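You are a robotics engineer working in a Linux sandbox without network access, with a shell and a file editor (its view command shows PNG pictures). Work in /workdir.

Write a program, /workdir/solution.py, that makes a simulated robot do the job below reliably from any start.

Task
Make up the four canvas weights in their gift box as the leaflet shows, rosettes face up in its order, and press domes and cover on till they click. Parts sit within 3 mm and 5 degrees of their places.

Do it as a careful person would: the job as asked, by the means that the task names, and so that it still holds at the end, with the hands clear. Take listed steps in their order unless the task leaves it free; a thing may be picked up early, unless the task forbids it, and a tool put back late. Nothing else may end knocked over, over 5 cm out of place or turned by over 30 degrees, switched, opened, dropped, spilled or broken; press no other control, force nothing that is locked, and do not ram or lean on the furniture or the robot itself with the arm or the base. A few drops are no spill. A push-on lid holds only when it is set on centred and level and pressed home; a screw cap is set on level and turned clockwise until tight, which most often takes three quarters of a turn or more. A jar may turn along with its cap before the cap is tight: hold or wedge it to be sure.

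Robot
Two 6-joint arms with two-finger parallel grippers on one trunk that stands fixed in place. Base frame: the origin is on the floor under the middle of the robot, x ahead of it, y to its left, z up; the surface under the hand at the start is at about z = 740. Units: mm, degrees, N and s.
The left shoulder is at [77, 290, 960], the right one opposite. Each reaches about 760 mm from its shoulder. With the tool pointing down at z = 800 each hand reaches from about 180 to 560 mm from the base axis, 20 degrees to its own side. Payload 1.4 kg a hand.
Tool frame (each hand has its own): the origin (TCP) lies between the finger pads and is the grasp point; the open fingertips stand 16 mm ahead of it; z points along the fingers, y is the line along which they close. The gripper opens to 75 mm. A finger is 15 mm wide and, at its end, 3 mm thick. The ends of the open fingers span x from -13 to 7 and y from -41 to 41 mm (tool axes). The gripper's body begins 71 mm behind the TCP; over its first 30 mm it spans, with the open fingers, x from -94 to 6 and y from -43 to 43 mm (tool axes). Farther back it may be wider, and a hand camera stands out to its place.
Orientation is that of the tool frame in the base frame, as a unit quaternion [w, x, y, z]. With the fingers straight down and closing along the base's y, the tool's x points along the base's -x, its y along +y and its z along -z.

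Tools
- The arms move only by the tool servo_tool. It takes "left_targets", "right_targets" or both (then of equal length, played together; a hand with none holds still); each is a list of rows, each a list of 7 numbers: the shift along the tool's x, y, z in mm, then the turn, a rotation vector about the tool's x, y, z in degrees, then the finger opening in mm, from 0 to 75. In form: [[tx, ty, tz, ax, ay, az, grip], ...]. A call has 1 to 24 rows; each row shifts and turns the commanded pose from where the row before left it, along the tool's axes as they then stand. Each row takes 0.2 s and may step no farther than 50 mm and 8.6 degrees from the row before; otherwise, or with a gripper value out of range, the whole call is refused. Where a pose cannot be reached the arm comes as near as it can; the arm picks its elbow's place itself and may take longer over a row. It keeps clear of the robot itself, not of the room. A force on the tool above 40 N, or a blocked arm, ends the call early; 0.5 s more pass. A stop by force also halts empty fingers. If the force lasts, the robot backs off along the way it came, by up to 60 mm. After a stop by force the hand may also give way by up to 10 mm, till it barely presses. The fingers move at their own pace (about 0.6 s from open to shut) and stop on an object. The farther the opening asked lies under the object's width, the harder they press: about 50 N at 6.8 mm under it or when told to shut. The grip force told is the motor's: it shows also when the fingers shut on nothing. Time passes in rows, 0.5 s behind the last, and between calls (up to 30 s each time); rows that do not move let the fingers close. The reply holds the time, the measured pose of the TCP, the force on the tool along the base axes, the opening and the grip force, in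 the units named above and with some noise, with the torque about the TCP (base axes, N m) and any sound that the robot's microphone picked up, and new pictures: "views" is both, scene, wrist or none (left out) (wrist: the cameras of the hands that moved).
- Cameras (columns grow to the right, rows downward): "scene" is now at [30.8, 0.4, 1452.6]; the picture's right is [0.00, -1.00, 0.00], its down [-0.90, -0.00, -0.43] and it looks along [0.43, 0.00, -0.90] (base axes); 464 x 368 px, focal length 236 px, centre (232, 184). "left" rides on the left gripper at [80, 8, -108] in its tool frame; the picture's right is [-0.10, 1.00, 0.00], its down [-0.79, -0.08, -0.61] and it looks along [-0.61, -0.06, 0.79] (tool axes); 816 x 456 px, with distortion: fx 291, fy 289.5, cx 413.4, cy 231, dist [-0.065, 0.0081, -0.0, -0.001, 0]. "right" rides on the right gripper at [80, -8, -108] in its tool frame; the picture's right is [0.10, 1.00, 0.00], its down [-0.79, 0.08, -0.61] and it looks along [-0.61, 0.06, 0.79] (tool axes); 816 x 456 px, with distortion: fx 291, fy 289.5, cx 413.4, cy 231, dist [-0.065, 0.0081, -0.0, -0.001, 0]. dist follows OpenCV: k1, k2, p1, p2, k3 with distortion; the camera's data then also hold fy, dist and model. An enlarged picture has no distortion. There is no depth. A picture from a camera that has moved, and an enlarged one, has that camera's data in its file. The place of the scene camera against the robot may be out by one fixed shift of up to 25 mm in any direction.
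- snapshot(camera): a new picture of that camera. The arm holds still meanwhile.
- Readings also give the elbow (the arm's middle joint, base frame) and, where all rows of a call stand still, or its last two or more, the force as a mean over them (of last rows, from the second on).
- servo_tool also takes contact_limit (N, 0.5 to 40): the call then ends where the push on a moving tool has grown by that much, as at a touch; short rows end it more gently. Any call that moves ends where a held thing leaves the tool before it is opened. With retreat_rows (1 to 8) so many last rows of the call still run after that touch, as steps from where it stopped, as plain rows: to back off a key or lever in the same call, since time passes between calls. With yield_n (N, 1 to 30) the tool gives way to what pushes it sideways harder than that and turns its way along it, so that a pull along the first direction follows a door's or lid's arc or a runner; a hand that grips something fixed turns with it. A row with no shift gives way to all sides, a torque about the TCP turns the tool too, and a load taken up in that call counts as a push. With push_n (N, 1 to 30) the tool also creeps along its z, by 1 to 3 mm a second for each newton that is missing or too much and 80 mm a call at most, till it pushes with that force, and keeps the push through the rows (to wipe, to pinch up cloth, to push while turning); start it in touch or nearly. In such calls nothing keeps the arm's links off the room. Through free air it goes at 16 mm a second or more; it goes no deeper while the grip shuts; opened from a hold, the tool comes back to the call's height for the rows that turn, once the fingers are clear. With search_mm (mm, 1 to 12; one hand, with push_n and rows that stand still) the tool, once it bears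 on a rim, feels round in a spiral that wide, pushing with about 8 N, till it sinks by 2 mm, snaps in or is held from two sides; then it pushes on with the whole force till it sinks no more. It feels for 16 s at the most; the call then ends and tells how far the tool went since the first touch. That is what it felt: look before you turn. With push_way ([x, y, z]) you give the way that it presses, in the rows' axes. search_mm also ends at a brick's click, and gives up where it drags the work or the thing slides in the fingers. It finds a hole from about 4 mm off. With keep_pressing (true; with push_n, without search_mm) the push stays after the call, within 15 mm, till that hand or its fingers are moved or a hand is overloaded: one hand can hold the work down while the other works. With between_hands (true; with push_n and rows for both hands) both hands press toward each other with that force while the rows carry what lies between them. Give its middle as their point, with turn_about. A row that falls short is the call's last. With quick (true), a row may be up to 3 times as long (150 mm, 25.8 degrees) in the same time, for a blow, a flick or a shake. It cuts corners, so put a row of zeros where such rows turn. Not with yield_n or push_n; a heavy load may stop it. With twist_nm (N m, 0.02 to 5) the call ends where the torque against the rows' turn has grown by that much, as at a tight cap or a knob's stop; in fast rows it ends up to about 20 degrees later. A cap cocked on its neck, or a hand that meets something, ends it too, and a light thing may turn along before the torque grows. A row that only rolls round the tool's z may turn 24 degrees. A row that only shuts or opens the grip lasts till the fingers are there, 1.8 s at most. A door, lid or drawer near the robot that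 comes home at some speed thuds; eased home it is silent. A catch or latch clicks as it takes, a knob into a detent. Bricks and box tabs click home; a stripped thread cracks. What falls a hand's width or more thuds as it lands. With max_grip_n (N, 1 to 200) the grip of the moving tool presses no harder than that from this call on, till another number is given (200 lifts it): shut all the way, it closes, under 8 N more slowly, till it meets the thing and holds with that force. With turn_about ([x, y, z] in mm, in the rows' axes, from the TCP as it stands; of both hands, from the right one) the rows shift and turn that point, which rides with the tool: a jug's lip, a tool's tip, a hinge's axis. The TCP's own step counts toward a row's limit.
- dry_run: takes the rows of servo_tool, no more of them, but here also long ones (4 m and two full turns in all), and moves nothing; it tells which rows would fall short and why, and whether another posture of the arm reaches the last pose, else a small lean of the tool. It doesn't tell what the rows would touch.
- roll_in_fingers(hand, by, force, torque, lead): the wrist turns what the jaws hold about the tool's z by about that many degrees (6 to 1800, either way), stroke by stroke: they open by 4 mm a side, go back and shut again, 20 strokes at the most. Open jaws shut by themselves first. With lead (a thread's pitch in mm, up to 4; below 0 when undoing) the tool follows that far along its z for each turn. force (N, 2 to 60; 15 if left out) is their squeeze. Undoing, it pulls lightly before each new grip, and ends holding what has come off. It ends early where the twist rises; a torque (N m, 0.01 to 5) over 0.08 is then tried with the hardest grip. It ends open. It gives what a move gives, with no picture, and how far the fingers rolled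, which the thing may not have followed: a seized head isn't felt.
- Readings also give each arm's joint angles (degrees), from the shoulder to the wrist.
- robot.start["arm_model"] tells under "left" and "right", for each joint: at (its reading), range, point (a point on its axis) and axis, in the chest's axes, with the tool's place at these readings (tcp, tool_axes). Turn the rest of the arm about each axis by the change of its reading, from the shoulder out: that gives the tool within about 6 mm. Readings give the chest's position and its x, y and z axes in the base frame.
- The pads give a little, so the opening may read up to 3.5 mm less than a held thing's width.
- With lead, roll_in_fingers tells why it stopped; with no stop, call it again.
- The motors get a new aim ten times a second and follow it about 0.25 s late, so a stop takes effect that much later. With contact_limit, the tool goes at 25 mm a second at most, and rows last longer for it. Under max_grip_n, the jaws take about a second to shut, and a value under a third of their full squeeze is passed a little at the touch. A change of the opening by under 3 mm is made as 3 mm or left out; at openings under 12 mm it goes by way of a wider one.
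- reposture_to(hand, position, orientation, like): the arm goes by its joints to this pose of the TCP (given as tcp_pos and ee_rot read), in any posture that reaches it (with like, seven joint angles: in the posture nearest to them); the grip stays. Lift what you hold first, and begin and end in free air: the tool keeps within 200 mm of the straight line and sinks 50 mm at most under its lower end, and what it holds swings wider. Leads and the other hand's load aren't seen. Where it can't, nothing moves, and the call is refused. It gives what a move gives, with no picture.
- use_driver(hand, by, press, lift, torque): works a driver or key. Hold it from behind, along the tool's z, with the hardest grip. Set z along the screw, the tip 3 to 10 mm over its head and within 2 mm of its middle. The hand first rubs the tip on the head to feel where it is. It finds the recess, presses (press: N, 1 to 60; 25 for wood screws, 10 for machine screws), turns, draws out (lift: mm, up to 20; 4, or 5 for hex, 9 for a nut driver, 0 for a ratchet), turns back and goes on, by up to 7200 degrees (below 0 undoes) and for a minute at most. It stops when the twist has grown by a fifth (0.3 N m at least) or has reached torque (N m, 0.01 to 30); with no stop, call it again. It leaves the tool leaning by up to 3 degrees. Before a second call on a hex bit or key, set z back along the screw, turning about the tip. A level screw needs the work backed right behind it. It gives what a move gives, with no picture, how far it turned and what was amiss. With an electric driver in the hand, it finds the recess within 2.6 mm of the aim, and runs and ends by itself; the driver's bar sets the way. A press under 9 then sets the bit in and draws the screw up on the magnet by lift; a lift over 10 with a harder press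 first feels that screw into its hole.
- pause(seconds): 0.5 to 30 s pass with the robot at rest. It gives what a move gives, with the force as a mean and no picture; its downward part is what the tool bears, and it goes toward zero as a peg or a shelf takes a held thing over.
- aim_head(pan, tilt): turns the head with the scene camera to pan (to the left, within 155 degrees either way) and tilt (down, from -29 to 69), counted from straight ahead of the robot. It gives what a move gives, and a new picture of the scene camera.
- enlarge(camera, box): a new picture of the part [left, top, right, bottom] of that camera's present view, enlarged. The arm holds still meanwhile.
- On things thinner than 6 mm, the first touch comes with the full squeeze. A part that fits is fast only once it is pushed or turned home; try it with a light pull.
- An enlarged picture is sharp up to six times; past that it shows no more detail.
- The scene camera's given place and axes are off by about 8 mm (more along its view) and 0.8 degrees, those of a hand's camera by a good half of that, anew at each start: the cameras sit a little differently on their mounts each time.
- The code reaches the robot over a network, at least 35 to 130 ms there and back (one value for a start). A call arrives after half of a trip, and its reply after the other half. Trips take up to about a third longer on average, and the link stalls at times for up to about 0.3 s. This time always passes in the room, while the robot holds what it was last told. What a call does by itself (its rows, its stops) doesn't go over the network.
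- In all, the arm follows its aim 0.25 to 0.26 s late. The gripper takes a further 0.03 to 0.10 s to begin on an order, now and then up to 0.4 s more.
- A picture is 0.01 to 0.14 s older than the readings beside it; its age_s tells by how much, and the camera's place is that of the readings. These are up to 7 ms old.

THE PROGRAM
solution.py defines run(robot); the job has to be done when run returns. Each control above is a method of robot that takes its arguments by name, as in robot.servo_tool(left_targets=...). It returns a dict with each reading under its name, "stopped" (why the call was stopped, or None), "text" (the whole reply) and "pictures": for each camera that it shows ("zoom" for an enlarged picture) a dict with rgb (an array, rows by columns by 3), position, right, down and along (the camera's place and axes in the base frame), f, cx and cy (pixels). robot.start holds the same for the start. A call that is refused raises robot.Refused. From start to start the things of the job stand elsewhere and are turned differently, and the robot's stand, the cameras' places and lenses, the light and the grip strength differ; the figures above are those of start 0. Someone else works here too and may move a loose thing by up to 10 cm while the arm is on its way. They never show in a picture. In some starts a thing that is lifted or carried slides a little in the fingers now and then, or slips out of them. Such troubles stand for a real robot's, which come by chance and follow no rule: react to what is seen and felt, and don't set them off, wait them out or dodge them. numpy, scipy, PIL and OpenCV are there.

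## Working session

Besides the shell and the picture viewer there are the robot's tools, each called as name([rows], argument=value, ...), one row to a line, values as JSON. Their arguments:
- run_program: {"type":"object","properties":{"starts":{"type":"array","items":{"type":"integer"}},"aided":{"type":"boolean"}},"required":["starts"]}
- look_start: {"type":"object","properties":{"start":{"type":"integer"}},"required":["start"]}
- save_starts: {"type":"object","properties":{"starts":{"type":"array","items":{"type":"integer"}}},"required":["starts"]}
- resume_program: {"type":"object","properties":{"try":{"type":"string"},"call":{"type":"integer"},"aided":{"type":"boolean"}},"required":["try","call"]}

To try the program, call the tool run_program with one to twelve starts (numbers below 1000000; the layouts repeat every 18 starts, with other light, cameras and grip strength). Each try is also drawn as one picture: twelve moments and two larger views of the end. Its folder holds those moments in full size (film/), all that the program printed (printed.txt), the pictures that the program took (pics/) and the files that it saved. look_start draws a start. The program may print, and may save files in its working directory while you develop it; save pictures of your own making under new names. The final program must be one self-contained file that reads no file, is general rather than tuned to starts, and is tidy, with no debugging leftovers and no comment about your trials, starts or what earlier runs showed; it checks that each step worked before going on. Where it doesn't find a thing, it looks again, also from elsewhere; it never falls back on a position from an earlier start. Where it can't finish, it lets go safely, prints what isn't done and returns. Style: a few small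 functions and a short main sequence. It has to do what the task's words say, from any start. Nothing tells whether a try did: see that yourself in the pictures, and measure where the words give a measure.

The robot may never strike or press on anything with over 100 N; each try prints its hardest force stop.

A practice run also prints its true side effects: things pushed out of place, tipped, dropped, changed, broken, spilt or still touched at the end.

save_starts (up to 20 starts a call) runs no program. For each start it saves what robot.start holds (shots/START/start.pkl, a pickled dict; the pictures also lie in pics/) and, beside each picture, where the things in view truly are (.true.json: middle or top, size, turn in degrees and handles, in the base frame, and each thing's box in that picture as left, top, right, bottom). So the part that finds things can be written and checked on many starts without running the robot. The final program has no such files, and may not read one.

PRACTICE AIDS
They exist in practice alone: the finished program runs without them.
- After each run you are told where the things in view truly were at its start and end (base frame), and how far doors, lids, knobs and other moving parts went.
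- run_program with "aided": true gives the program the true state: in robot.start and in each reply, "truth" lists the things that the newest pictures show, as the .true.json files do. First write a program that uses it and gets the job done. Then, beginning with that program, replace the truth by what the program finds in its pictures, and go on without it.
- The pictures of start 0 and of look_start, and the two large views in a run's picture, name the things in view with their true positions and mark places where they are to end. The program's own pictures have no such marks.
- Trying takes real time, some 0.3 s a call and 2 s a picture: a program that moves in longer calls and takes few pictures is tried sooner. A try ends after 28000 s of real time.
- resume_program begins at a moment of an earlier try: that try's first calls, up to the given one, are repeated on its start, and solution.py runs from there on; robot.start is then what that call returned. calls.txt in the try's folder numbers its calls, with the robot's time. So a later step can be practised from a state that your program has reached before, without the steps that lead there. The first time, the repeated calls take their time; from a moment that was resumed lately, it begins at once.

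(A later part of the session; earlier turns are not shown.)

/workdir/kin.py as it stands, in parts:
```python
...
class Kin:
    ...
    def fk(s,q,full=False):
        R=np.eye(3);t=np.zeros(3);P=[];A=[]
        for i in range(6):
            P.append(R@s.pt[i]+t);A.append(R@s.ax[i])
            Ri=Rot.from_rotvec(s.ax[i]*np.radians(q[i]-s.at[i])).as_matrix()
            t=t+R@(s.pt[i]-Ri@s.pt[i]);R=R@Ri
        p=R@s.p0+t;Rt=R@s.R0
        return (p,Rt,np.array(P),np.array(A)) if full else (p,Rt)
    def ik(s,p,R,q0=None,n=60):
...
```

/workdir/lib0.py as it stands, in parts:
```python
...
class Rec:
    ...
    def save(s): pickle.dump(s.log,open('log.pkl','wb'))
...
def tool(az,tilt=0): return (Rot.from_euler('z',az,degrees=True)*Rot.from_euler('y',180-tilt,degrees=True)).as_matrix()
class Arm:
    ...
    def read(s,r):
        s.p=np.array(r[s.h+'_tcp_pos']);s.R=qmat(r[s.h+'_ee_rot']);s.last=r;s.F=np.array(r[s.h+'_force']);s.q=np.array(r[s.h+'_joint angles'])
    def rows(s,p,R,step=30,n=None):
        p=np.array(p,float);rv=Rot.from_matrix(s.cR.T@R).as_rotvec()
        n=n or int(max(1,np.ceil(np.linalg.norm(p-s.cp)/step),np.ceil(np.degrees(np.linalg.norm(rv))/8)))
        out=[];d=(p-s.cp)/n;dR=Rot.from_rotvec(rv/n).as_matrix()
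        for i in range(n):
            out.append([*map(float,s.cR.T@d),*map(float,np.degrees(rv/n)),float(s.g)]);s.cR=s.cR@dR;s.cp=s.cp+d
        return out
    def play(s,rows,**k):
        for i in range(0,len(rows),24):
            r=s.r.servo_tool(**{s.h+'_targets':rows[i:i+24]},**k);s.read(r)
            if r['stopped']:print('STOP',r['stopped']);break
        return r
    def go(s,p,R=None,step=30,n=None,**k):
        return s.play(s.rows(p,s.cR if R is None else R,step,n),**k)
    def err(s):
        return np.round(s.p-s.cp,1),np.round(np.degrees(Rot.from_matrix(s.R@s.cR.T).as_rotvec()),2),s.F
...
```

```bash
cd /workdir; cat > exp6.py <<'E'
def run(robot):
    robot=Rec(robot);out=[]
    arms={h:Arm(robot,h) for h in ('left','right')}
    def rep(a,p,R):
        q=Rot.from_matrix(R).as_quat()
        r=robot.reposture_to(hand=a.h,position=[float(x) for x in p],orientation=[float(q[3]),*map(float,q[:3])]);a.read(r);a.cp=np.array(p,float);a.cR=R;return r
    for h,s in (('left',1),('right',-1)): r=rep(arms[h],[300,s*420,950],tool(0))
    a=arms['right']
    def show(t): print('%-7s'%t,a.last['time'],a.q[[0,1,3,4,5,6]],*a.err(),a.last['right_torque'])
    rep(a,[480,-50,830],tool(80));show('rep')
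    for i in range(6): a.play([[0,0,0,0,0,0,75]]);show('zero')
    for i in range(3): a.read(robot.pause(seconds=1));show('pause')
    for i in range(12): a.go(a.cp+[0,0,1e-3]);show('tiny')
    for i in range(12): a.go(a.cp+[0,0,0.3]);show('0.3')
    for i in range(4): a.play([[0,0,0,0,0,0,75]]);show('zero')
    for i in range(8): a.go(a.cp+[0,0,-2],n=4);show('-2/4')
    for i in range(8): a.play(a.rows(a.cp+[0,0,-2],a.cR)+[[0,0,0,0,0,0,75]]*4);show('-2+0')
    robot.save()
E
cat lib0.py kin.py exp6.py > solution.py
```

```text
(no output)
```

run_program(starts=[3], aided=true)

```text
start 3: the program ran to its end; ended at 60 s after 56 calls; force stops 0; side effects: none; picture: runs/010_start3/film.png
truly, at the start (base frame, mm): gift box base middle [455.0, 81.0, 748.0], turned -90.0 degrees; weight shell middle [362.0, 51.0, 750.0], turned 113.0 degrees; steel slug middle [550.0, 225.0, 746.0], turned 174.0 degrees; rosette disc middle [583.0, -202.0, 757.0], turned -82.0 degrees; weight shell middle [306.0, 308.0, 750.0], turned 125.0 degrees; steel slug middle [560.0, 291.0, 746.0], turned 78.0 degrees; rosette disc middle [503.0, -142.0, 757.0], turned -82.0 degrees; weight shell middle [414.0, 282.0, 750.0], turned -84.0 degrees; steel slug middle [498.0, 254.0, 746.0], turned 66.0 degrees; rosette disc middle [573.0, -132.0, 757.0], turned -82.0 degrees; weight shell middle [391.0, 357.0, 750.0], turned 144.0 degrees; steel slug middle [533.0, 367.0, 746.0], turned -168.0 degrees; rosette disc middle [513.0, -212.0, 757.0], turned -82.0 degrees; gold-rimmed dome middle [417.0, -314.0, 749.0], turned 21.0 degrees; gold-rimmed dome middle [414.0, -104.0, 749.0], turned 56.0 degrees; gold-rimmed dome middle [359.0, 139.0, 749.0], turned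 -82.0 degrees
truly, at the end (base frame, mm): gift box base middle [455.0, 81.0, 748.0], turned -90.0 degrees; weight shell middle [362.0, 51.0, 750.0], turned 113.0 degrees; steel slug middle [550.0, 225.0, 746.0], turned 174.0 degrees; rosette disc middle [583.0, -202.0, 757.0], turned -82.0 degrees; weight shell middle [306.0, 308.0, 750.0], turned 125.0 degrees; steel slug middle [560.0, 291.0, 746.0], turned 78.0 degrees; rosette disc middle [503.0, -142.0, 757.0], turned -82.0 degrees; weight shell middle [414.0, 282.0, 750.0], turned -84.0 degrees; steel slug middle [498.0, 254.0, 746.0], turned 66.0 degrees; rosette disc middle [573.0, -132.0, 757.0], turned -82.0 degrees; weight shell middle [391.0, 357.0, 750.0], turned 144.0 degrees; steel slug middle [533.0, 367.0, 746.0], turned -168.0 degrees; rosette disc middle [513.0, -212.0, 757.0], turned -82.0 degrees; gold-rimmed dome middle [417.0, -314.0, 749.0], turned 21.0 degrees; gold-rimmed dome middle [414.0, -104.0, 749.0], turned 56.0 degrees; gold-rimmed dome middle [359.0, 139.0, 749.0], turned -82.0 degrees
[0.2 2.5 3.1] [ 0.6  -0.54  0.02] [-3.  -1.4 -0.2] [0.04, 0.02, -0.03]
zero    34.1 [ 34.6  68.5  30.5  80.2  89.8 -45.4] [0.2 2.5 3.1] [ 0.6  -0.54  0.02] [-3.3 -1.2 -0.5] [0.02, 0.01, -0.01]
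zero    34.9 [ 34.6  68.5  30.5  80.2  89.8 -45.4] [0.3 2.5 3.1] [ 0.6  -0.54  0.02] [-2.3 -1.1  0.7] [0.01, 0.0, -0.04]
zero    35.7 [ 34.6  68.5  30.5  80.2  89.8 -45.4] [0.3 2.5 3.1] [ 0.6  -0.54  0.02] [-1.8 -0.9 -0.9] [0.0, 0.02, -0.02]
zero    36.5 [ 34.6  68.5  30.4  80.2  89.8 -45.4] [0.3 2.5 3.1] [ 0.6  -0.54  0.02] [-2.9 -1.7 -0.3] [0.02, -0.01, 0.02]
-2/4    37.9 [ 34.6  68.7  31.1  80.   89.8 -45.4] [-1.3  1.2  1.4] [ 0.32 -0.03  0.02] [1.  1.3 0.2] [0.0, 0.04, 0.0]
-2/4    39.3 [ 34.6  68.7  30.9  80.   89.8 -45.4] [-0.4  2.   4.5] [ 0.54 -0.29  0.02] [-3.6 -1.9 -0.7] [0.03, -0.02, -0.01]
-2/4    40.7 [ 34.6  68.8  31.1  79.7  89.8 -45.4] [-0.1  1.7  4.5] [ 0.4  -0.12  0.02] [0.4 1.1 1. ] [0.0, 0.01, -0.01]
-2/4    42.1 [ 34.6  68.8  32.   79.1  89.8 -45.4] [-1.2  1.4  2.1] [0.25 0.06 0.02] [1.5 0.9 0.9] [0.02, 0.05, 0.0]
-2/4    43.5 [ 34.6  68.9  32.7  78.6  89.8 -45.4] [-1.9  1.   1. ] [0.03 0.32 0.02] [0.4 0.5 0.2] [-0.01, 0.01, -0.02]
-2/4    44.9 [ 34.6  68.9  33.7  77.8  89.8 -45.4] [-2.4  0.4 -2. ] [-0.03  0.57  0.02] [3.7 1.8 0.3] [0.0, 0.04, -0.02]
-2/4    46.2 [ 34.6  68.9  33.8  77.7  89.8 -45.4] [-2.6  0.6 -0.4] [-0.05  0.41  0.02] [0.5 1.1 0.1] [-0.04, 0.01, -0.02]
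-2/4    47.6 [ 34.6  69.   34.   77.2  89.8 -45.4] [-1.6  1.2  0.4] [0.03 0.32 0.02] [ 2.7  1.4 -0.4] [-0.04, 0.03, -0.02]
-2+0    49.2 [ 34.6  69.   34.7  76.6  89.8 -45.4] [-2.1  0.9 -1. ] [-0.05  0.41  0.02] [ 1.5  2.1 -0.3] [-0.01, 0.06, 0.01]
-2+0    50.8 [ 34.6  69.1  35.2  76.1  89.8 -45.4] [-2.2  0.8 -1.5] [-0.05  0.41  0.02] [ 3.2  1.1 -0.3] [0.0, 0.04, -0.03]
-2+0    52.4 [ 34.6  69.1  35.5  75.8  89.8 -45.4] [-2.5  0.9 -1.1] [-0.05  0.41  0.02] [1.8 0.7 0.8] [-0.03, 0.01, 0.0]
-2+0    54.0 [ 34.6  69.1  36.3  75.1  89.8 -45.4] [-2.9  0.4 -3. ] [-0.12  0.5   0.02] [2.3 2.2 0.3] [0.03, 0.04, -0.02]
-2+0    55.6 [ 34.6  69.1  36.4  74.9  89.8 -45.4] [-2.1  0.7 -1.1] [-0.05  0.41  0.02] [2.6 1.9 0.4] [-0.01, 0.02, -0.02]
-2+0    57.2 [ 34.6  69.1  36.7  74.4  89.8 -45.4] [-1.9  1.  -0.9] [0.03 0.32 0.02] [1.8 1.1 0.4] [0.02, 0.0, 0.04]
-2+0    58.8 [ 34.6  69.1  36.7  74.3  89.8 -45.4] [-1.4  1.4  0.8] [0.1  0.24 0.02] [1.8 0.4 0.3] [-0.03, 0.02, 0.03]
-2+0    60.4 [ 34.6  69.1  37.6  73.7  89.8 -45.4] [-2.6  0.6 -1. ] [-0.12  0.5   0.02] [-0.5 -0.1  0. ] [0.0, 0.01, 0.0]
```

```bash
cd /workdir; head -30 runs/010_start3/printed.txt
```

```text
rep     4.6 [ 34.8  68.   33.3  78.6  89.8 -45.2] [-3.2  2.2 -1. ] [0.25 0.06 0.02] [-3.2 -1.2 -0.8] [0.06, 0.0, 0.0]
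zero    5.4 [ 34.7  68.2  31.6  79.3  89.7 -45.3] [-0.1  4.   4.8] [ 0.84 -0.64  0.02] [-2.3 -1.8 -1. ] [0.04, -0.02, -0.02]
zero    6.2 [ 34.7  68.2  31.6  79.3  89.7 -45.3] [0.  4.  4.8] [ 0.84 -0.64  0.02] [-2.4 -0.8  0. ] [0.03, 0.0, -0.02]
zero    7.0 [ 34.7  68.2  31.6  79.3  89.7 -45.3] [0.  3.9 4.8] [ 0.84 -0.64  0.02] [-2.9 -1.6 -0.6] [0.03, -0.02, -0.03]
zero    7.8 [ 34.7  68.2  31.6  79.3  89.7 -45.3] [0.  3.9 4.8] [ 0.84 -0.64  0.02] [-2.8 -1.5  0.2] [0.01, -0.02, -0.02]
zero    8.6 [ 34.7  68.2  31.5  79.3  89.7 -45.3] [0.1 3.9 4.8] [ 0.84 -0.64  0.02] [-2.8 -1.2 -0.3] [0.05, -0.02, -0.03]
zero    9.4 [ 34.7  68.2  31.5  79.3  89.7 -45.3] [0.1 3.9 4.8] [ 0.84 -0.64  0.02] [-3.2 -1.1  0.3] [0.02, 0.04, -0.01]
pause   11.0 [ 34.7  68.2  31.5  79.3  89.7 -45.3] [0.2 3.8 4.8] [ 0.84 -0.64  0.02] [-2.9 -1.4 -0.6] [0.05, -0.06, -0.06]
pause   12.6 [ 34.7  68.2  31.5  79.3  89.7 -45.3] [0.2 3.8 4.7] [ 0.84 -0.64  0.02] [-2.  -0.8 -0.5] [0.03, -0.01, -0.04]
pause   14.2 [ 34.7  68.2  31.5  79.3  89.7 -45.3] [0.3 3.7 4.7] [ 0.84 -0.64 -0.14] [-2.8 -1.4  0. ] [0.05, -0.03, -0.01]
tiny    15.0 [ 34.7  68.3  31.5  79.3  89.7 -45.3] [0.3 3.7 4.7] [ 0.84 -0.64 -0.14] [-3.3 -2.7  0.5] [0.04, 0.0, -0.03]
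tiny    15.8 [ 34.7  68.3  31.5  79.3  89.7 -45.3] [0.3 3.7 4.7] [ 0.84 -0.64 -0.14] [-2.1 -1.8 -0.8] [0.02, -0.02, -0.02]
tiny    16.6 [ 34.7  68.3  31.5  79.3  89.7 -45.3] [0.4 3.7 4.7] [ 0.84 -0.64 -0.14] [-2.5 -1.2  0.5] [0.04, -0.03, 0.0]
tiny    17.4 [ 34.7  68.3  31.5  79.3  89.7 -45.3] [0.4 3.6 4.7] [ 0.84 -0.64 -0.14] [-2.4 -1.6  1.2] [0.02, -0.05, 0.0]
tiny    18.1 [ 34.7  68.3  31.5  79.3  89.7 -45.3] [0.4 3.6 4.7] [ 0.84 -0.64 -0.14] [-2.3 -1.3 -0.4] [-0.01, -0.04, 0.0]
tiny    18.9 [ 34.7  68.3  31.4  79.3  89.7 -45.3] [0.4 3.6 4.7] [ 0.84 -0.64 -0.14] [-2.2 -1.2 -0.1] [0.03, -0.03, -0.03]
tiny    19.7 [ 34.7  68.3  31.4  79.3  89.8 -45.3] [0.6 3.6 4.6] [ 0.84 -0.64 -0.14] [-1.9 -1.9 -0.4] [0.04, -0.02, -0.05]
tiny    20.5 [ 34.6  68.3  31.4  79.3  89.8 -45.3] [0.6 3.6 4.5] [ 0.84 -0.64 -0.14] [-1.9 -1.9  0. ] [0.01, -0.02, -0.04]
tiny    21.3 [ 34.6  68.3  31.4  79.3  89.8 -45.3] [0.6 3.6 4.5] [ 0.84 -0.64 -0.14] [-1.8 -1.4  0.3] [0.03, -0.01, 0.04]
tiny    22.1 [ 34.6  68.3  31.4  79.3  89.8 -45.3] [0.6 3.5 4.5] [ 0.84 -0.64 -0.14] [-2.1 -1.7 -0.2] [0.07, -0.05, 0.0]
tiny    22.9 [ 34.6  68.3  31.4  79.3  89.8 -45.3] [0.6 3.5 4.5] [ 0.84 -0.64 -0.14] [-2.9 -2.1  0.1] [0.07, 0.03, 0.01]
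tiny    23.7 [ 34.6  68.3  31.4  79.3  89.8 -45.3] [0.7 3.5 4.5] [ 0.84 -0.64 -0.14] [-1.7 -1.  -0.3] [0.04, -0.01, -0.02]
0.3     24.5 [ 34.6  68.3  31.4  79.4  89.8 -45.3] [0.2 3.2 4.2] [ 0.76 -0.55 -0.14] [-2.6 -1.9  0.2] [0.0, 0.04, 0.0]
0.3     25.3 [ 34.6  68.3  31.4  79.4  89.8 -45.3] [0.3 3.2 3.9] [ 0.76 -0.55 -0.14] [-1.9 -1.8 -0.5] [0.05, -0.03, 0.0]
0.3     26.1 [ 34.6  68.3  31.4  79.4  89.8 -45.3] [0.3 3.2 3.6] [ 0.76 -0.55 -0.14] [-2.1 -1.   0.1] [0.04, -0.01, 0.01]
0.3     26.9 [ 34.6  68.3  31.4  79.7  89.8 -45.4] [-0.4  2.3  3.6] [ 0.53 -0.45  0.02] [-1.8 -1.  -0.4] [0.05, -0.01, 0.01]
0.3     27.7 [ 34.6  68.3  31.4  79.7  89.8 -45.4] [-0.4  2.3  3.2] [ 0.53 -0.45  0.02] [-1.7 -1.6  0.4] [0.01, -0.02, -0.04]
0.3     28.5 [ 34.6  68.3  31.4  79.7  89.8 -45.4] [-0.4  2.3  2.9] [ 0.53 -0.45  0.02] [-2.9 -2.  -0.2] [0.0, -0.02, 0.01]
0.3     29.3 [ 34.6  68.3  31.4  79.7  89.8 -45.4] [-0.3  2.3  2.6] [ 0.53 -0.45  0.02] [-1.8 -1.   0.7] [-0.02, -0.03, -0.01]
0.3     30.1 [ 34.6  68.3  31.4  79.7  89.8 -45.4] [-0.3  2.3  2.3] [ 0.53 -0.45  0.02] [-2.1 -1.6 -0.2] [0.03, -0.02, 0.0]
```

```bash
cd /workdir
cat > exp7.py <<'E'
def run(robot):
    robot=Rec(robot);rng=np.random.default_rng(1)
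    arms={h:Arm(robot,h) for h in ('left','right')}
    def rep(a,p,R):
        q=Rot.from_matrix(R).as_quat()
        r=robot.reposture_to(hand=a.h,position=[float(x) for x in p],orientation=[float(q[3]),*map(float,q[:3])]);a.read(r);a.cp=np.array(p,float);a.cR=R;return r
    for h,s in (('left',1),('right',-1)): r=rep(arms[h],[100,s*560,980],tool(s*80))
    robot.aim_head(pan=0,tilt=60)
    a=arms['left'];k=Kin(robot.start,'left');D=np.array([.35,.8,.5,.3,.45,.45])
    def qread():
        q=a.q[J];pp,RR,P,A=k.fk(q,True);Jm=np.vstack([np.cross(A,pp-P).T*np.radians(1)/0.1,A.T/0.04,np.eye(6)/0.03])
        return q+np.linalg.lstsq(Jm,np.r_[(a.p-pp)/0.1,np.degrees(Rot.from_matrix(a.R@RR.T).as_rotvec())/0.04,np.zeros(6)],rcond=None)[0]
    def send(qs):
        rows=[]
        for q in qs: rows+=a.rows(*k.fk(q))
        a.play(rows)
    P0=np.array([420,40,810.]);R=tool(-85);rep(a,[350,200,900],tool(-40));rep(a,P0,R)
    res={}
    for method in ('slack','cart','dither','dither2','tap'):
        E=[]
        for t in range(7):
            P=P0+rng.uniform(-8,8,3);qg,_=k.ik(P,R,a.q[J]);e=[];qc,_=k.ik(a.cp,a.cR,qg);bias=np.zeros(3)
            for it in range(5):
                q=qread();d=qg-q
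                if method=='slack':
                    sl=np.clip(qc-q,-D,D);mv=abs(d)>0.04
                    qc=qc+np.where(mv,d+np.sign(d)*D*(1 if it==0 else 0.85)-np.where(sl*d>0,np.sign(d)*D*(1 if it==0 else 0.85)*(it>0)+sl*(it==0),sl),0);send([qc])
                elif method=='cart':
                    a.go(P if it==0 else a.cp+(P-a.p),R)
                elif method=='tap':
                    send([qg+np.sign(d)*D*np.clip(abs(d)/0.05,0,1)*1.0]*2+[qg])
                else:
                    if it: bias+=0.7*(P-a.p)
                    qb,_=k.ik(P+bias,R,qg);s=np.array([1,1,1,-1,1,1])*D
                    amp=[2,-1.7,1.45,-1.3,1.2,-1.1,1.0,-.9,.7,-.4,0] if method=='dither' else [1.6,1.6,-1.35,-1.35,1.2,1.2,-1.1,-1.1,1.0,1.0,-.9,-.9,.7,.7,0]
                    send([qb+s*x for x in amp])
                e.append(a.p-P)
            E.append(e)
        E=np.array(E);res[method]=E
        print(method,'rms xy',np.sqrt((E[...,:2]**2).sum(2).mean(0)).round(2),'rms z',np.sqrt((E[...,2]**2).mean(0)).round(2))
    pickle.dump(res,open('res.pkl','wb'));robot.save()
E
cat lib0.py kin.py exp7.py > solution.py
```

```text
(no output)
```

run_program(starts=[15], aided=true)

```text
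start 15: the program ran to its end; ended at 346 s after 180 calls; force stops 0; side effects: none; picture: runs/011_start15/film.png
truly, at the start (base frame, mm): gift box base middle [415.0, 11.0, 748.0], turned -92.0 degrees; weight shell middle [260.0, 212.0, 750.0], turned 125.0 degrees; steel slug middle [593.0, 257.0, 746.0], turned -149.0 degrees; rosette disc middle [565.0, -161.0, 757.0], turned -87.0 degrees; weight shell middle [322.0, 121.0, 750.0], turned -41.0 degrees; steel slug middle [277.0, 41.0, 746.0], turned -21.0 degrees; rosette disc middle [492.0, -95.0, 757.0], turned -87.0 degrees; weight shell middle [283.0, -28.0, 750.0], turned 59.0 degrees; steel slug middle [403.0, 191.0, 746.0], turned -62.0 degrees; rosette disc middle [562.0, -92.0, 757.0], turned -87.0 degrees; weight shell middle [422.0, 270.0, 750.0], turned -89.0 degrees; steel slug middle [286.0, 310.0, 746.0], turned -24.0 degrees; rosette disc middle [495.0, -165.0, 757.0], turned -87.0 degrees; gold-rimmed dome middle [456.0, -326.0, 749.0], turned -40.0 degrees; gold-rimmed dome middle [243.0, -271.0, 749.0], turned -101.0 degrees; gold-rimmed dome middle [370.0, -180.0, 749.0], turned -18.0 degrees
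truly, at the end (base frame, mm): gift box base middle [415.0, 11.0, 748.0], turned -92.0 degrees; weight shell middle [260.0, 212.0, 750.0], turned 125.0 degrees; rosette disc middle [565.0, -161.0, 757.0], turned -87.0 degrees; weight shell middle [322.0, 121.0, 750.0], turned -41.0 degrees; steel slug middle [277.0, 41.0, 746.0], turned -21.0 degrees; rosette disc middle [492.0, -95.0, 757.0], turned -87.0 degrees; weight shell middle [283.0, -28.0, 750.0], turned 59.0 degrees; steel slug middle [403.0, 191.0, 746.0], turned -62.0 degrees; rosette disc middle [562.0, -92.0, 757.0], turned -87.0 degrees; weight shell middle [422.0, 270.0, 750.0], turned -89.0 degrees; steel slug middle [286.0, 310.0, 746.0], turned -24.0 degrees; rosette disc middle [495.0, -165.0, 757.0], turned -87.0 degrees; gold-rimmed dome middle [456.0, -326.0, 749.0], turned -40.0 degrees; gold-rimmed dome middle [243.0, -271.0, 749.0], turned -101.0 degrees; gold-rimmed dome middle [370.0, -180.0, 749.0], turned -18.0 degrees; gold-rimmed dome middle [370.0, -311.0, 749.0], turned -119.0 degrees
slack rms xy [1.99 1.6  2.12 1.69 1.43] rms z [1.43 1.52 1.64 1.3  1.08]
cart rms xy [2.95 2.85 2.78 1.78 1.81] rms z [5.44 2.58 4.64 2.86 2.56]
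dither rms xy [1.37 1.97 1.66 1.93 1.58] rms z [2.3  1.8  2.04 2.86 2.07]
dither2 rms xy [0.98 1.26 1.27 1.77 1.58] rms z [2.72 2.68 2.58 2.12 1.72]
tap rms xy [2.36 1.27 1.45 1.58 1.43] rms z [3.29 2.78 2.68 2.63 2.77]
```

```bash
cd /workdir; ls runs/011_start15/pics
```

```text
000_left.json
000_left.png
000_right.json
000_right.png
000_scene.json
000_scene.png
003_scene.json
003_scene.png
```

```bash
cd /workdir && ls && cat kin.py lib0.py vis0.py
```

```text
exp1.py
exp2.py
exp3.py
exp4.py
exp5.py
exp6.py
exp7.py
kin.py
lib0.py
m_box.py
m_cal.py
m_cal2.py
m_fr.py
m_r2.py
m_round.py
mont.py
pics
runs
shots
solution.py
start0
tmp
vis0.py
import numpy as np
from scipy.spatial.transform import Rotation as Rot
J=[0,1,3,4,5,6]
class Kin:
    def __init__(s,start,hand):
        m=start['arm_model'][hand]
        C=np.array(start['chest axes']).T; c=np.array(start['chest position'])
        s.at=np.array(m['at'])[J]; s.rng=np.array(m['range'])[J]
        s.pt=np.array(m['point'])[J]@C.T+c; s.ax=np.array(m['axis'])[J]@C.T
        s.ax/=np.linalg.norm(s.ax,axis=1)[:,None]
        s.p0=C@np.array(m['tcp'])+c; s.R0=Rot.from_matrix(C@np.array(m['tool_axes']).T).as_matrix()
    def fk(s,q,full=False):
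        R=np.eye(3);t=np.zeros(3);P=[];A=[]
        for i in range(6):
            P.append(R@s.pt[i]+t);A.append(R@s.ax[i])
            Ri=Rot.from_rotvec(s.ax[i]*np.radians(q[i]-s.at[i])).as_matrix()
            t=t+R@(s.pt[i]-Ri@s.pt[i]);R=R@Ri
        p=R@s.p0+t;Rt=R@s.R0
        return (p,Rt,np.array(P),np.array(A)) if full else (p,Rt)
    def ik(s,p,R,q0=None,n=60):
        q=np.array(s.at if q0 is None else q0,float)
        for _ in range(n):
            pp,RR,P,A=s.fk(q,True)
            e=np.r_[p-pp,200*Rot.from_matrix(R@RR.T).as_rotvec()]
            if np.linalg.norm(e)<0.02:break
            Jm=np.vstack([np.cross(A,pp-P).T,200*A.T])
            dq=np.degrees(Jm.T@np.linalg.solve(Jm@Jm.T+25*np.eye(6),e))
            q=np.clip(q+dq/max(1,abs(dq).max()/15),s.rng[:,0],s.rng[:,1])
        return q,np.linalg.norm(e)
def tool(az,tilt=0):
    "camera side faces away from azimuth az; fingers lean outward by tilt"
    return Rot.from_euler('zy',[0,180-tilt],degrees=True).as_matrix() if az is None else (Rot.from_euler('z',az,degrees=True)*Rot.from_euler('y',180-tilt,degrees=True)).as_matrix()
import numpy as np, pickle, cv2
from scipy.spatial.transform import Rotation as Rot
class Rec:
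    "records all calls"
    def __init__(s,robot):
        s.r=robot; s.start=robot.start; s.Refused=robot.Refused; s.log=[('start',{},s.slim(robot.start))]
    def slim(s,r):
        d={k:v for k,v in r.items() if k!='pictures'}
        d['pictures']={c:{k:(v if k!='rgb' else None) for k,v in p.items()} for c,p in r.get('pictures',{}).items()}
        return d
    def __getattr__(s,n):
        def f(**k):
            r=getattr(s.r,n)(**k); s.log.append((n,k,s.slim(r))); return r
        return f
    def save(s): pickle.dump(s.log,open('log.pkl','wb'))
def qmat(q): return Rot.from_quat([q[1],q[2],q[3],q[0]]).as_matrix()
def tool(az,tilt=0): return (Rot.from_euler('z',az,degrees=True)*Rot.from_euler('y',180-tilt,degrees=True)).as_matrix()
class Arm:
    def __init__(s,robot,hand):
        s.r=robot;s.h=hand;s.read(robot.start);s.cp=s.p.copy();s.cR=s.R.copy();s.g=75
    def read(s,r):
        s.p=np.array(r[s.h+'_tcp_pos']);s.R=qmat(r[s.h+'_ee_rot']);s.last=r;s.F=np.array(r[s.h+'_force']);s.q=np.array(r[s.h+'_joint angles'])
    def rows(s,p,R,step=30,n=None):
        p=np.array(p,float);rv=Rot.from_matrix(s.cR.T@R).as_rotvec()
        n=n or int(max(1,np.ceil(np.linalg.norm(p-s.cp)/step),np.ceil(np.degrees(np.linalg.norm(rv))/8)))
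        out=[];d=(p-s.cp)/n;dR=Rot.from_rotvec(rv/n).as_matrix()
        for i in range(n):
            out.append([*map(float,s.cR.T@d),*map(float,np.degrees(rv/n)),float(s.g)]);s.cR=s.cR@dR;s.cp=s.cp+d
        return out
    def play(s,rows,**k):
        for i in range(0,len(rows),24):
            r=s.r.servo_tool(**{s.h+'_targets':rows[i:i+24]},**k);s.read(r)
            if r['stopped']:print('STOP',r['stopped']);break
        return r
    def go(s,p,R=None,step=30,n=None,**k):
        return s.play(s.rows(p,s.cR if R is None else R,step,n),**k)
    def err(s):
        return np.round(s.p-s.cp,1),np.round(np.degrees(Rot.from_matrix(s.R@s.cR.T).as_rotvec()),2),s.F
def project(pic,P):
    P=np.atleast_2d(P)-pic['position'];z=P@pic['along'];x=P@pic['right']/z;y=P@pic['down']/z
    if 'dist' in pic:
        k1,k2,p1,p2,k3=pic['dist'];r=x*x+y*y;s=1+k1*r+k2*r*r+k3*r**3
        x,y=x*s+2*p1*x*y+p2*(r+2*x*x),y*s+p1*(r+2*y*y)+2*p2*x*y
    return np.c_[pic['f']*x+pic['cx'],pic.get('fy',pic['f'])*y+pic['cy']]
import numpy as np, cv2, json, pickle, glob
from scipy.spatial.transform import Rotation as Rot
from scipy.ndimage import gaussian_filter1d
from scipy.optimize import least_squares
np.set_printoptions(precision=2,suppress=True,linewidth=170)
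def rv(v): return Rot.from_rotvec(v).as_matrix()
class View:
    def __init__(s,pic):
        s.rgb=pic['rgb'];s.img=pic['rgb'].astype(np.float32)
        s.R=Rot.from_matrix(np.c_[pic['right'],pic['down'],pic['along']]).as_matrix();s.p=np.array(pic['position'],float)
        s.R0,s.p0=s.R.copy(),s.p.copy()
        s.f=np.array([pic['f'],pic.get('fy',pic['f'])]);s.c=np.array([pic['cx'],pic['cy']])-0.5*HALF;s.d=pic.get('dist')
        s.h,s.w=s.rgb.shape[:2]
    def px(s,X):
        x=X[...,0]/X[...,2];y=X[...,1]/X[...,2]
        if s.d is not None:
            k1,k2,p1,p2,k3=s.d;r=x*x+y*y;k=1+k1*r+k2*r*r+k3*r**3
            x,y=x*k+2*p1*x*y+p2*(r+2*x*x),y*k+p1*(r+2*y*y)+2*p2*x*y
        return np.stack([x,y],-1)*s.f+s.c
    def proj(s,P): return s.px((P-s.p)@s.R)
    def ray(s,u):
        x=(np.atleast_2d(u)-s.c)/s.f
        if s.d is not None: x=cv2.undistortPoints(x[:,None].astype(float),np.eye(3),np.array(s.d,float))[:,0]
        return np.c_[x,np.ones(len(x))]@s.R.T
    def hit(s,u,z):
        d=s.ray(u);return s.p+d*((z-s.p[2])/d[:,2])[:,None]
    def edges(s,u,n,w,sig=1.0):
        k=np.arange(-w-3,w+3.01,0.5);t=np.c_[-n[:,1],n[:,0]]
        prof=0
        for a in (-1.5,0,1.5):
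            q=(u[:,None]+k[None,:,None]*n[:,None]+a*t[:,None]).astype(np.float32)
            prof=prof+cv2.remap(s.img,q[...,0],q[...,1],cv2.INTER_LINEAR,borderMode=cv2.BORDER_REPLICATE)/3
        g=np.linalg.norm(gaussian_filter1d(prof,2*sig,axis=1,order=1),axis=2)*2
        peak=np.zeros(g.shape,bool);peak[:,1:-1]=(g[:,1:-1]>=g[:,:-2])&(g[:,1:-1]>g[:,2:])
        rel=g/(prof.mean((1,2))[:,None]+25)
        sc=peak*(abs(k)<=w)*np.tanh(rel/0.06)*np.exp(-k**2/(w*w))
        i=sc.argmax(1).clip(1,len(k)-2);r=np.arange(len(u));a,b,c=g[r,i-1],g[r,i],g[r,i+1]
        off=k[i]+0.25*(a-c)/np.minimum(a-2*b+c,-1e-6)
        return off.clip(-w,w),np.where((sc[r,i]>0)&(rel[r,i]>0.015),np.tanh(rel[r,i]/0.06),0)
HALF=0
def load(png):
    d=json.load(open(png[:-4]+'.json'));d['rgb']=cv2.imread(png)[...,::-1].copy();return View(d)
def circle(c,r,n=60):
    a=np.arange(n)*2*np.pi/n;e=np.c_[np.cos(a),np.sin(a),0*a]
    return np.array(c)+r*e,np.c_[-e[:,1],e[:,0],0*a]
def line(a,b,n):
    a=np.array(a,float);b=np.array(b,float);t=(np.arange(n)+0.5)/n
    return a+t[:,None]*(b-a),np.tile((b-a)/np.linalg.norm(b-a),(n,1))
def rect(L,W,z,n=(60,16)):
    c=[(-L/2,-W/2,z),(L/2,-W/2,z),(L/2,W/2,z),(-L/2,W/2,z)]
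    return [line(c[i],c[(i+1)%4],n[i%2]) for i in range(4)]
def cat(cs): return np.vstack([c[0] for c in cs]),np.vstack([c[1] for c in cs])
def hidden(P,cam,inside,top):
    d=cam-P;d/=np.linalg.norm(d,axis=1)[:,None]
    t=np.r_[0.3,np.arange(1,45,0.7)]
    return inside(P[:,None]+d[:,None]*t[None,:,None]).any(1)
def normals(v,P,T):
    u=v.proj(P);t=v.proj(P+0.1*T)-u;t/=np.linalg.norm(t,axis=1)[:,None]
    return u,np.c_[t[:,1],-t[:,0]]
def draw(v,u,w=None,sc=1):
    im=cv2.resize(v.rgb[...,::-1],None,fx=sc,fy=sc,interpolation=cv2.INTER_CUBIC)
    for i,q in enumerate((u+0.5)*sc-0.5):
        if abs(q).max()<5000: cv2.circle(im,(int(q[0]*16),int(q[1]*16)),12,(0,255,0) if w is None or w[i]>0 else (0,0,255),-1,cv2.LINE_AA,4)
    return im
```

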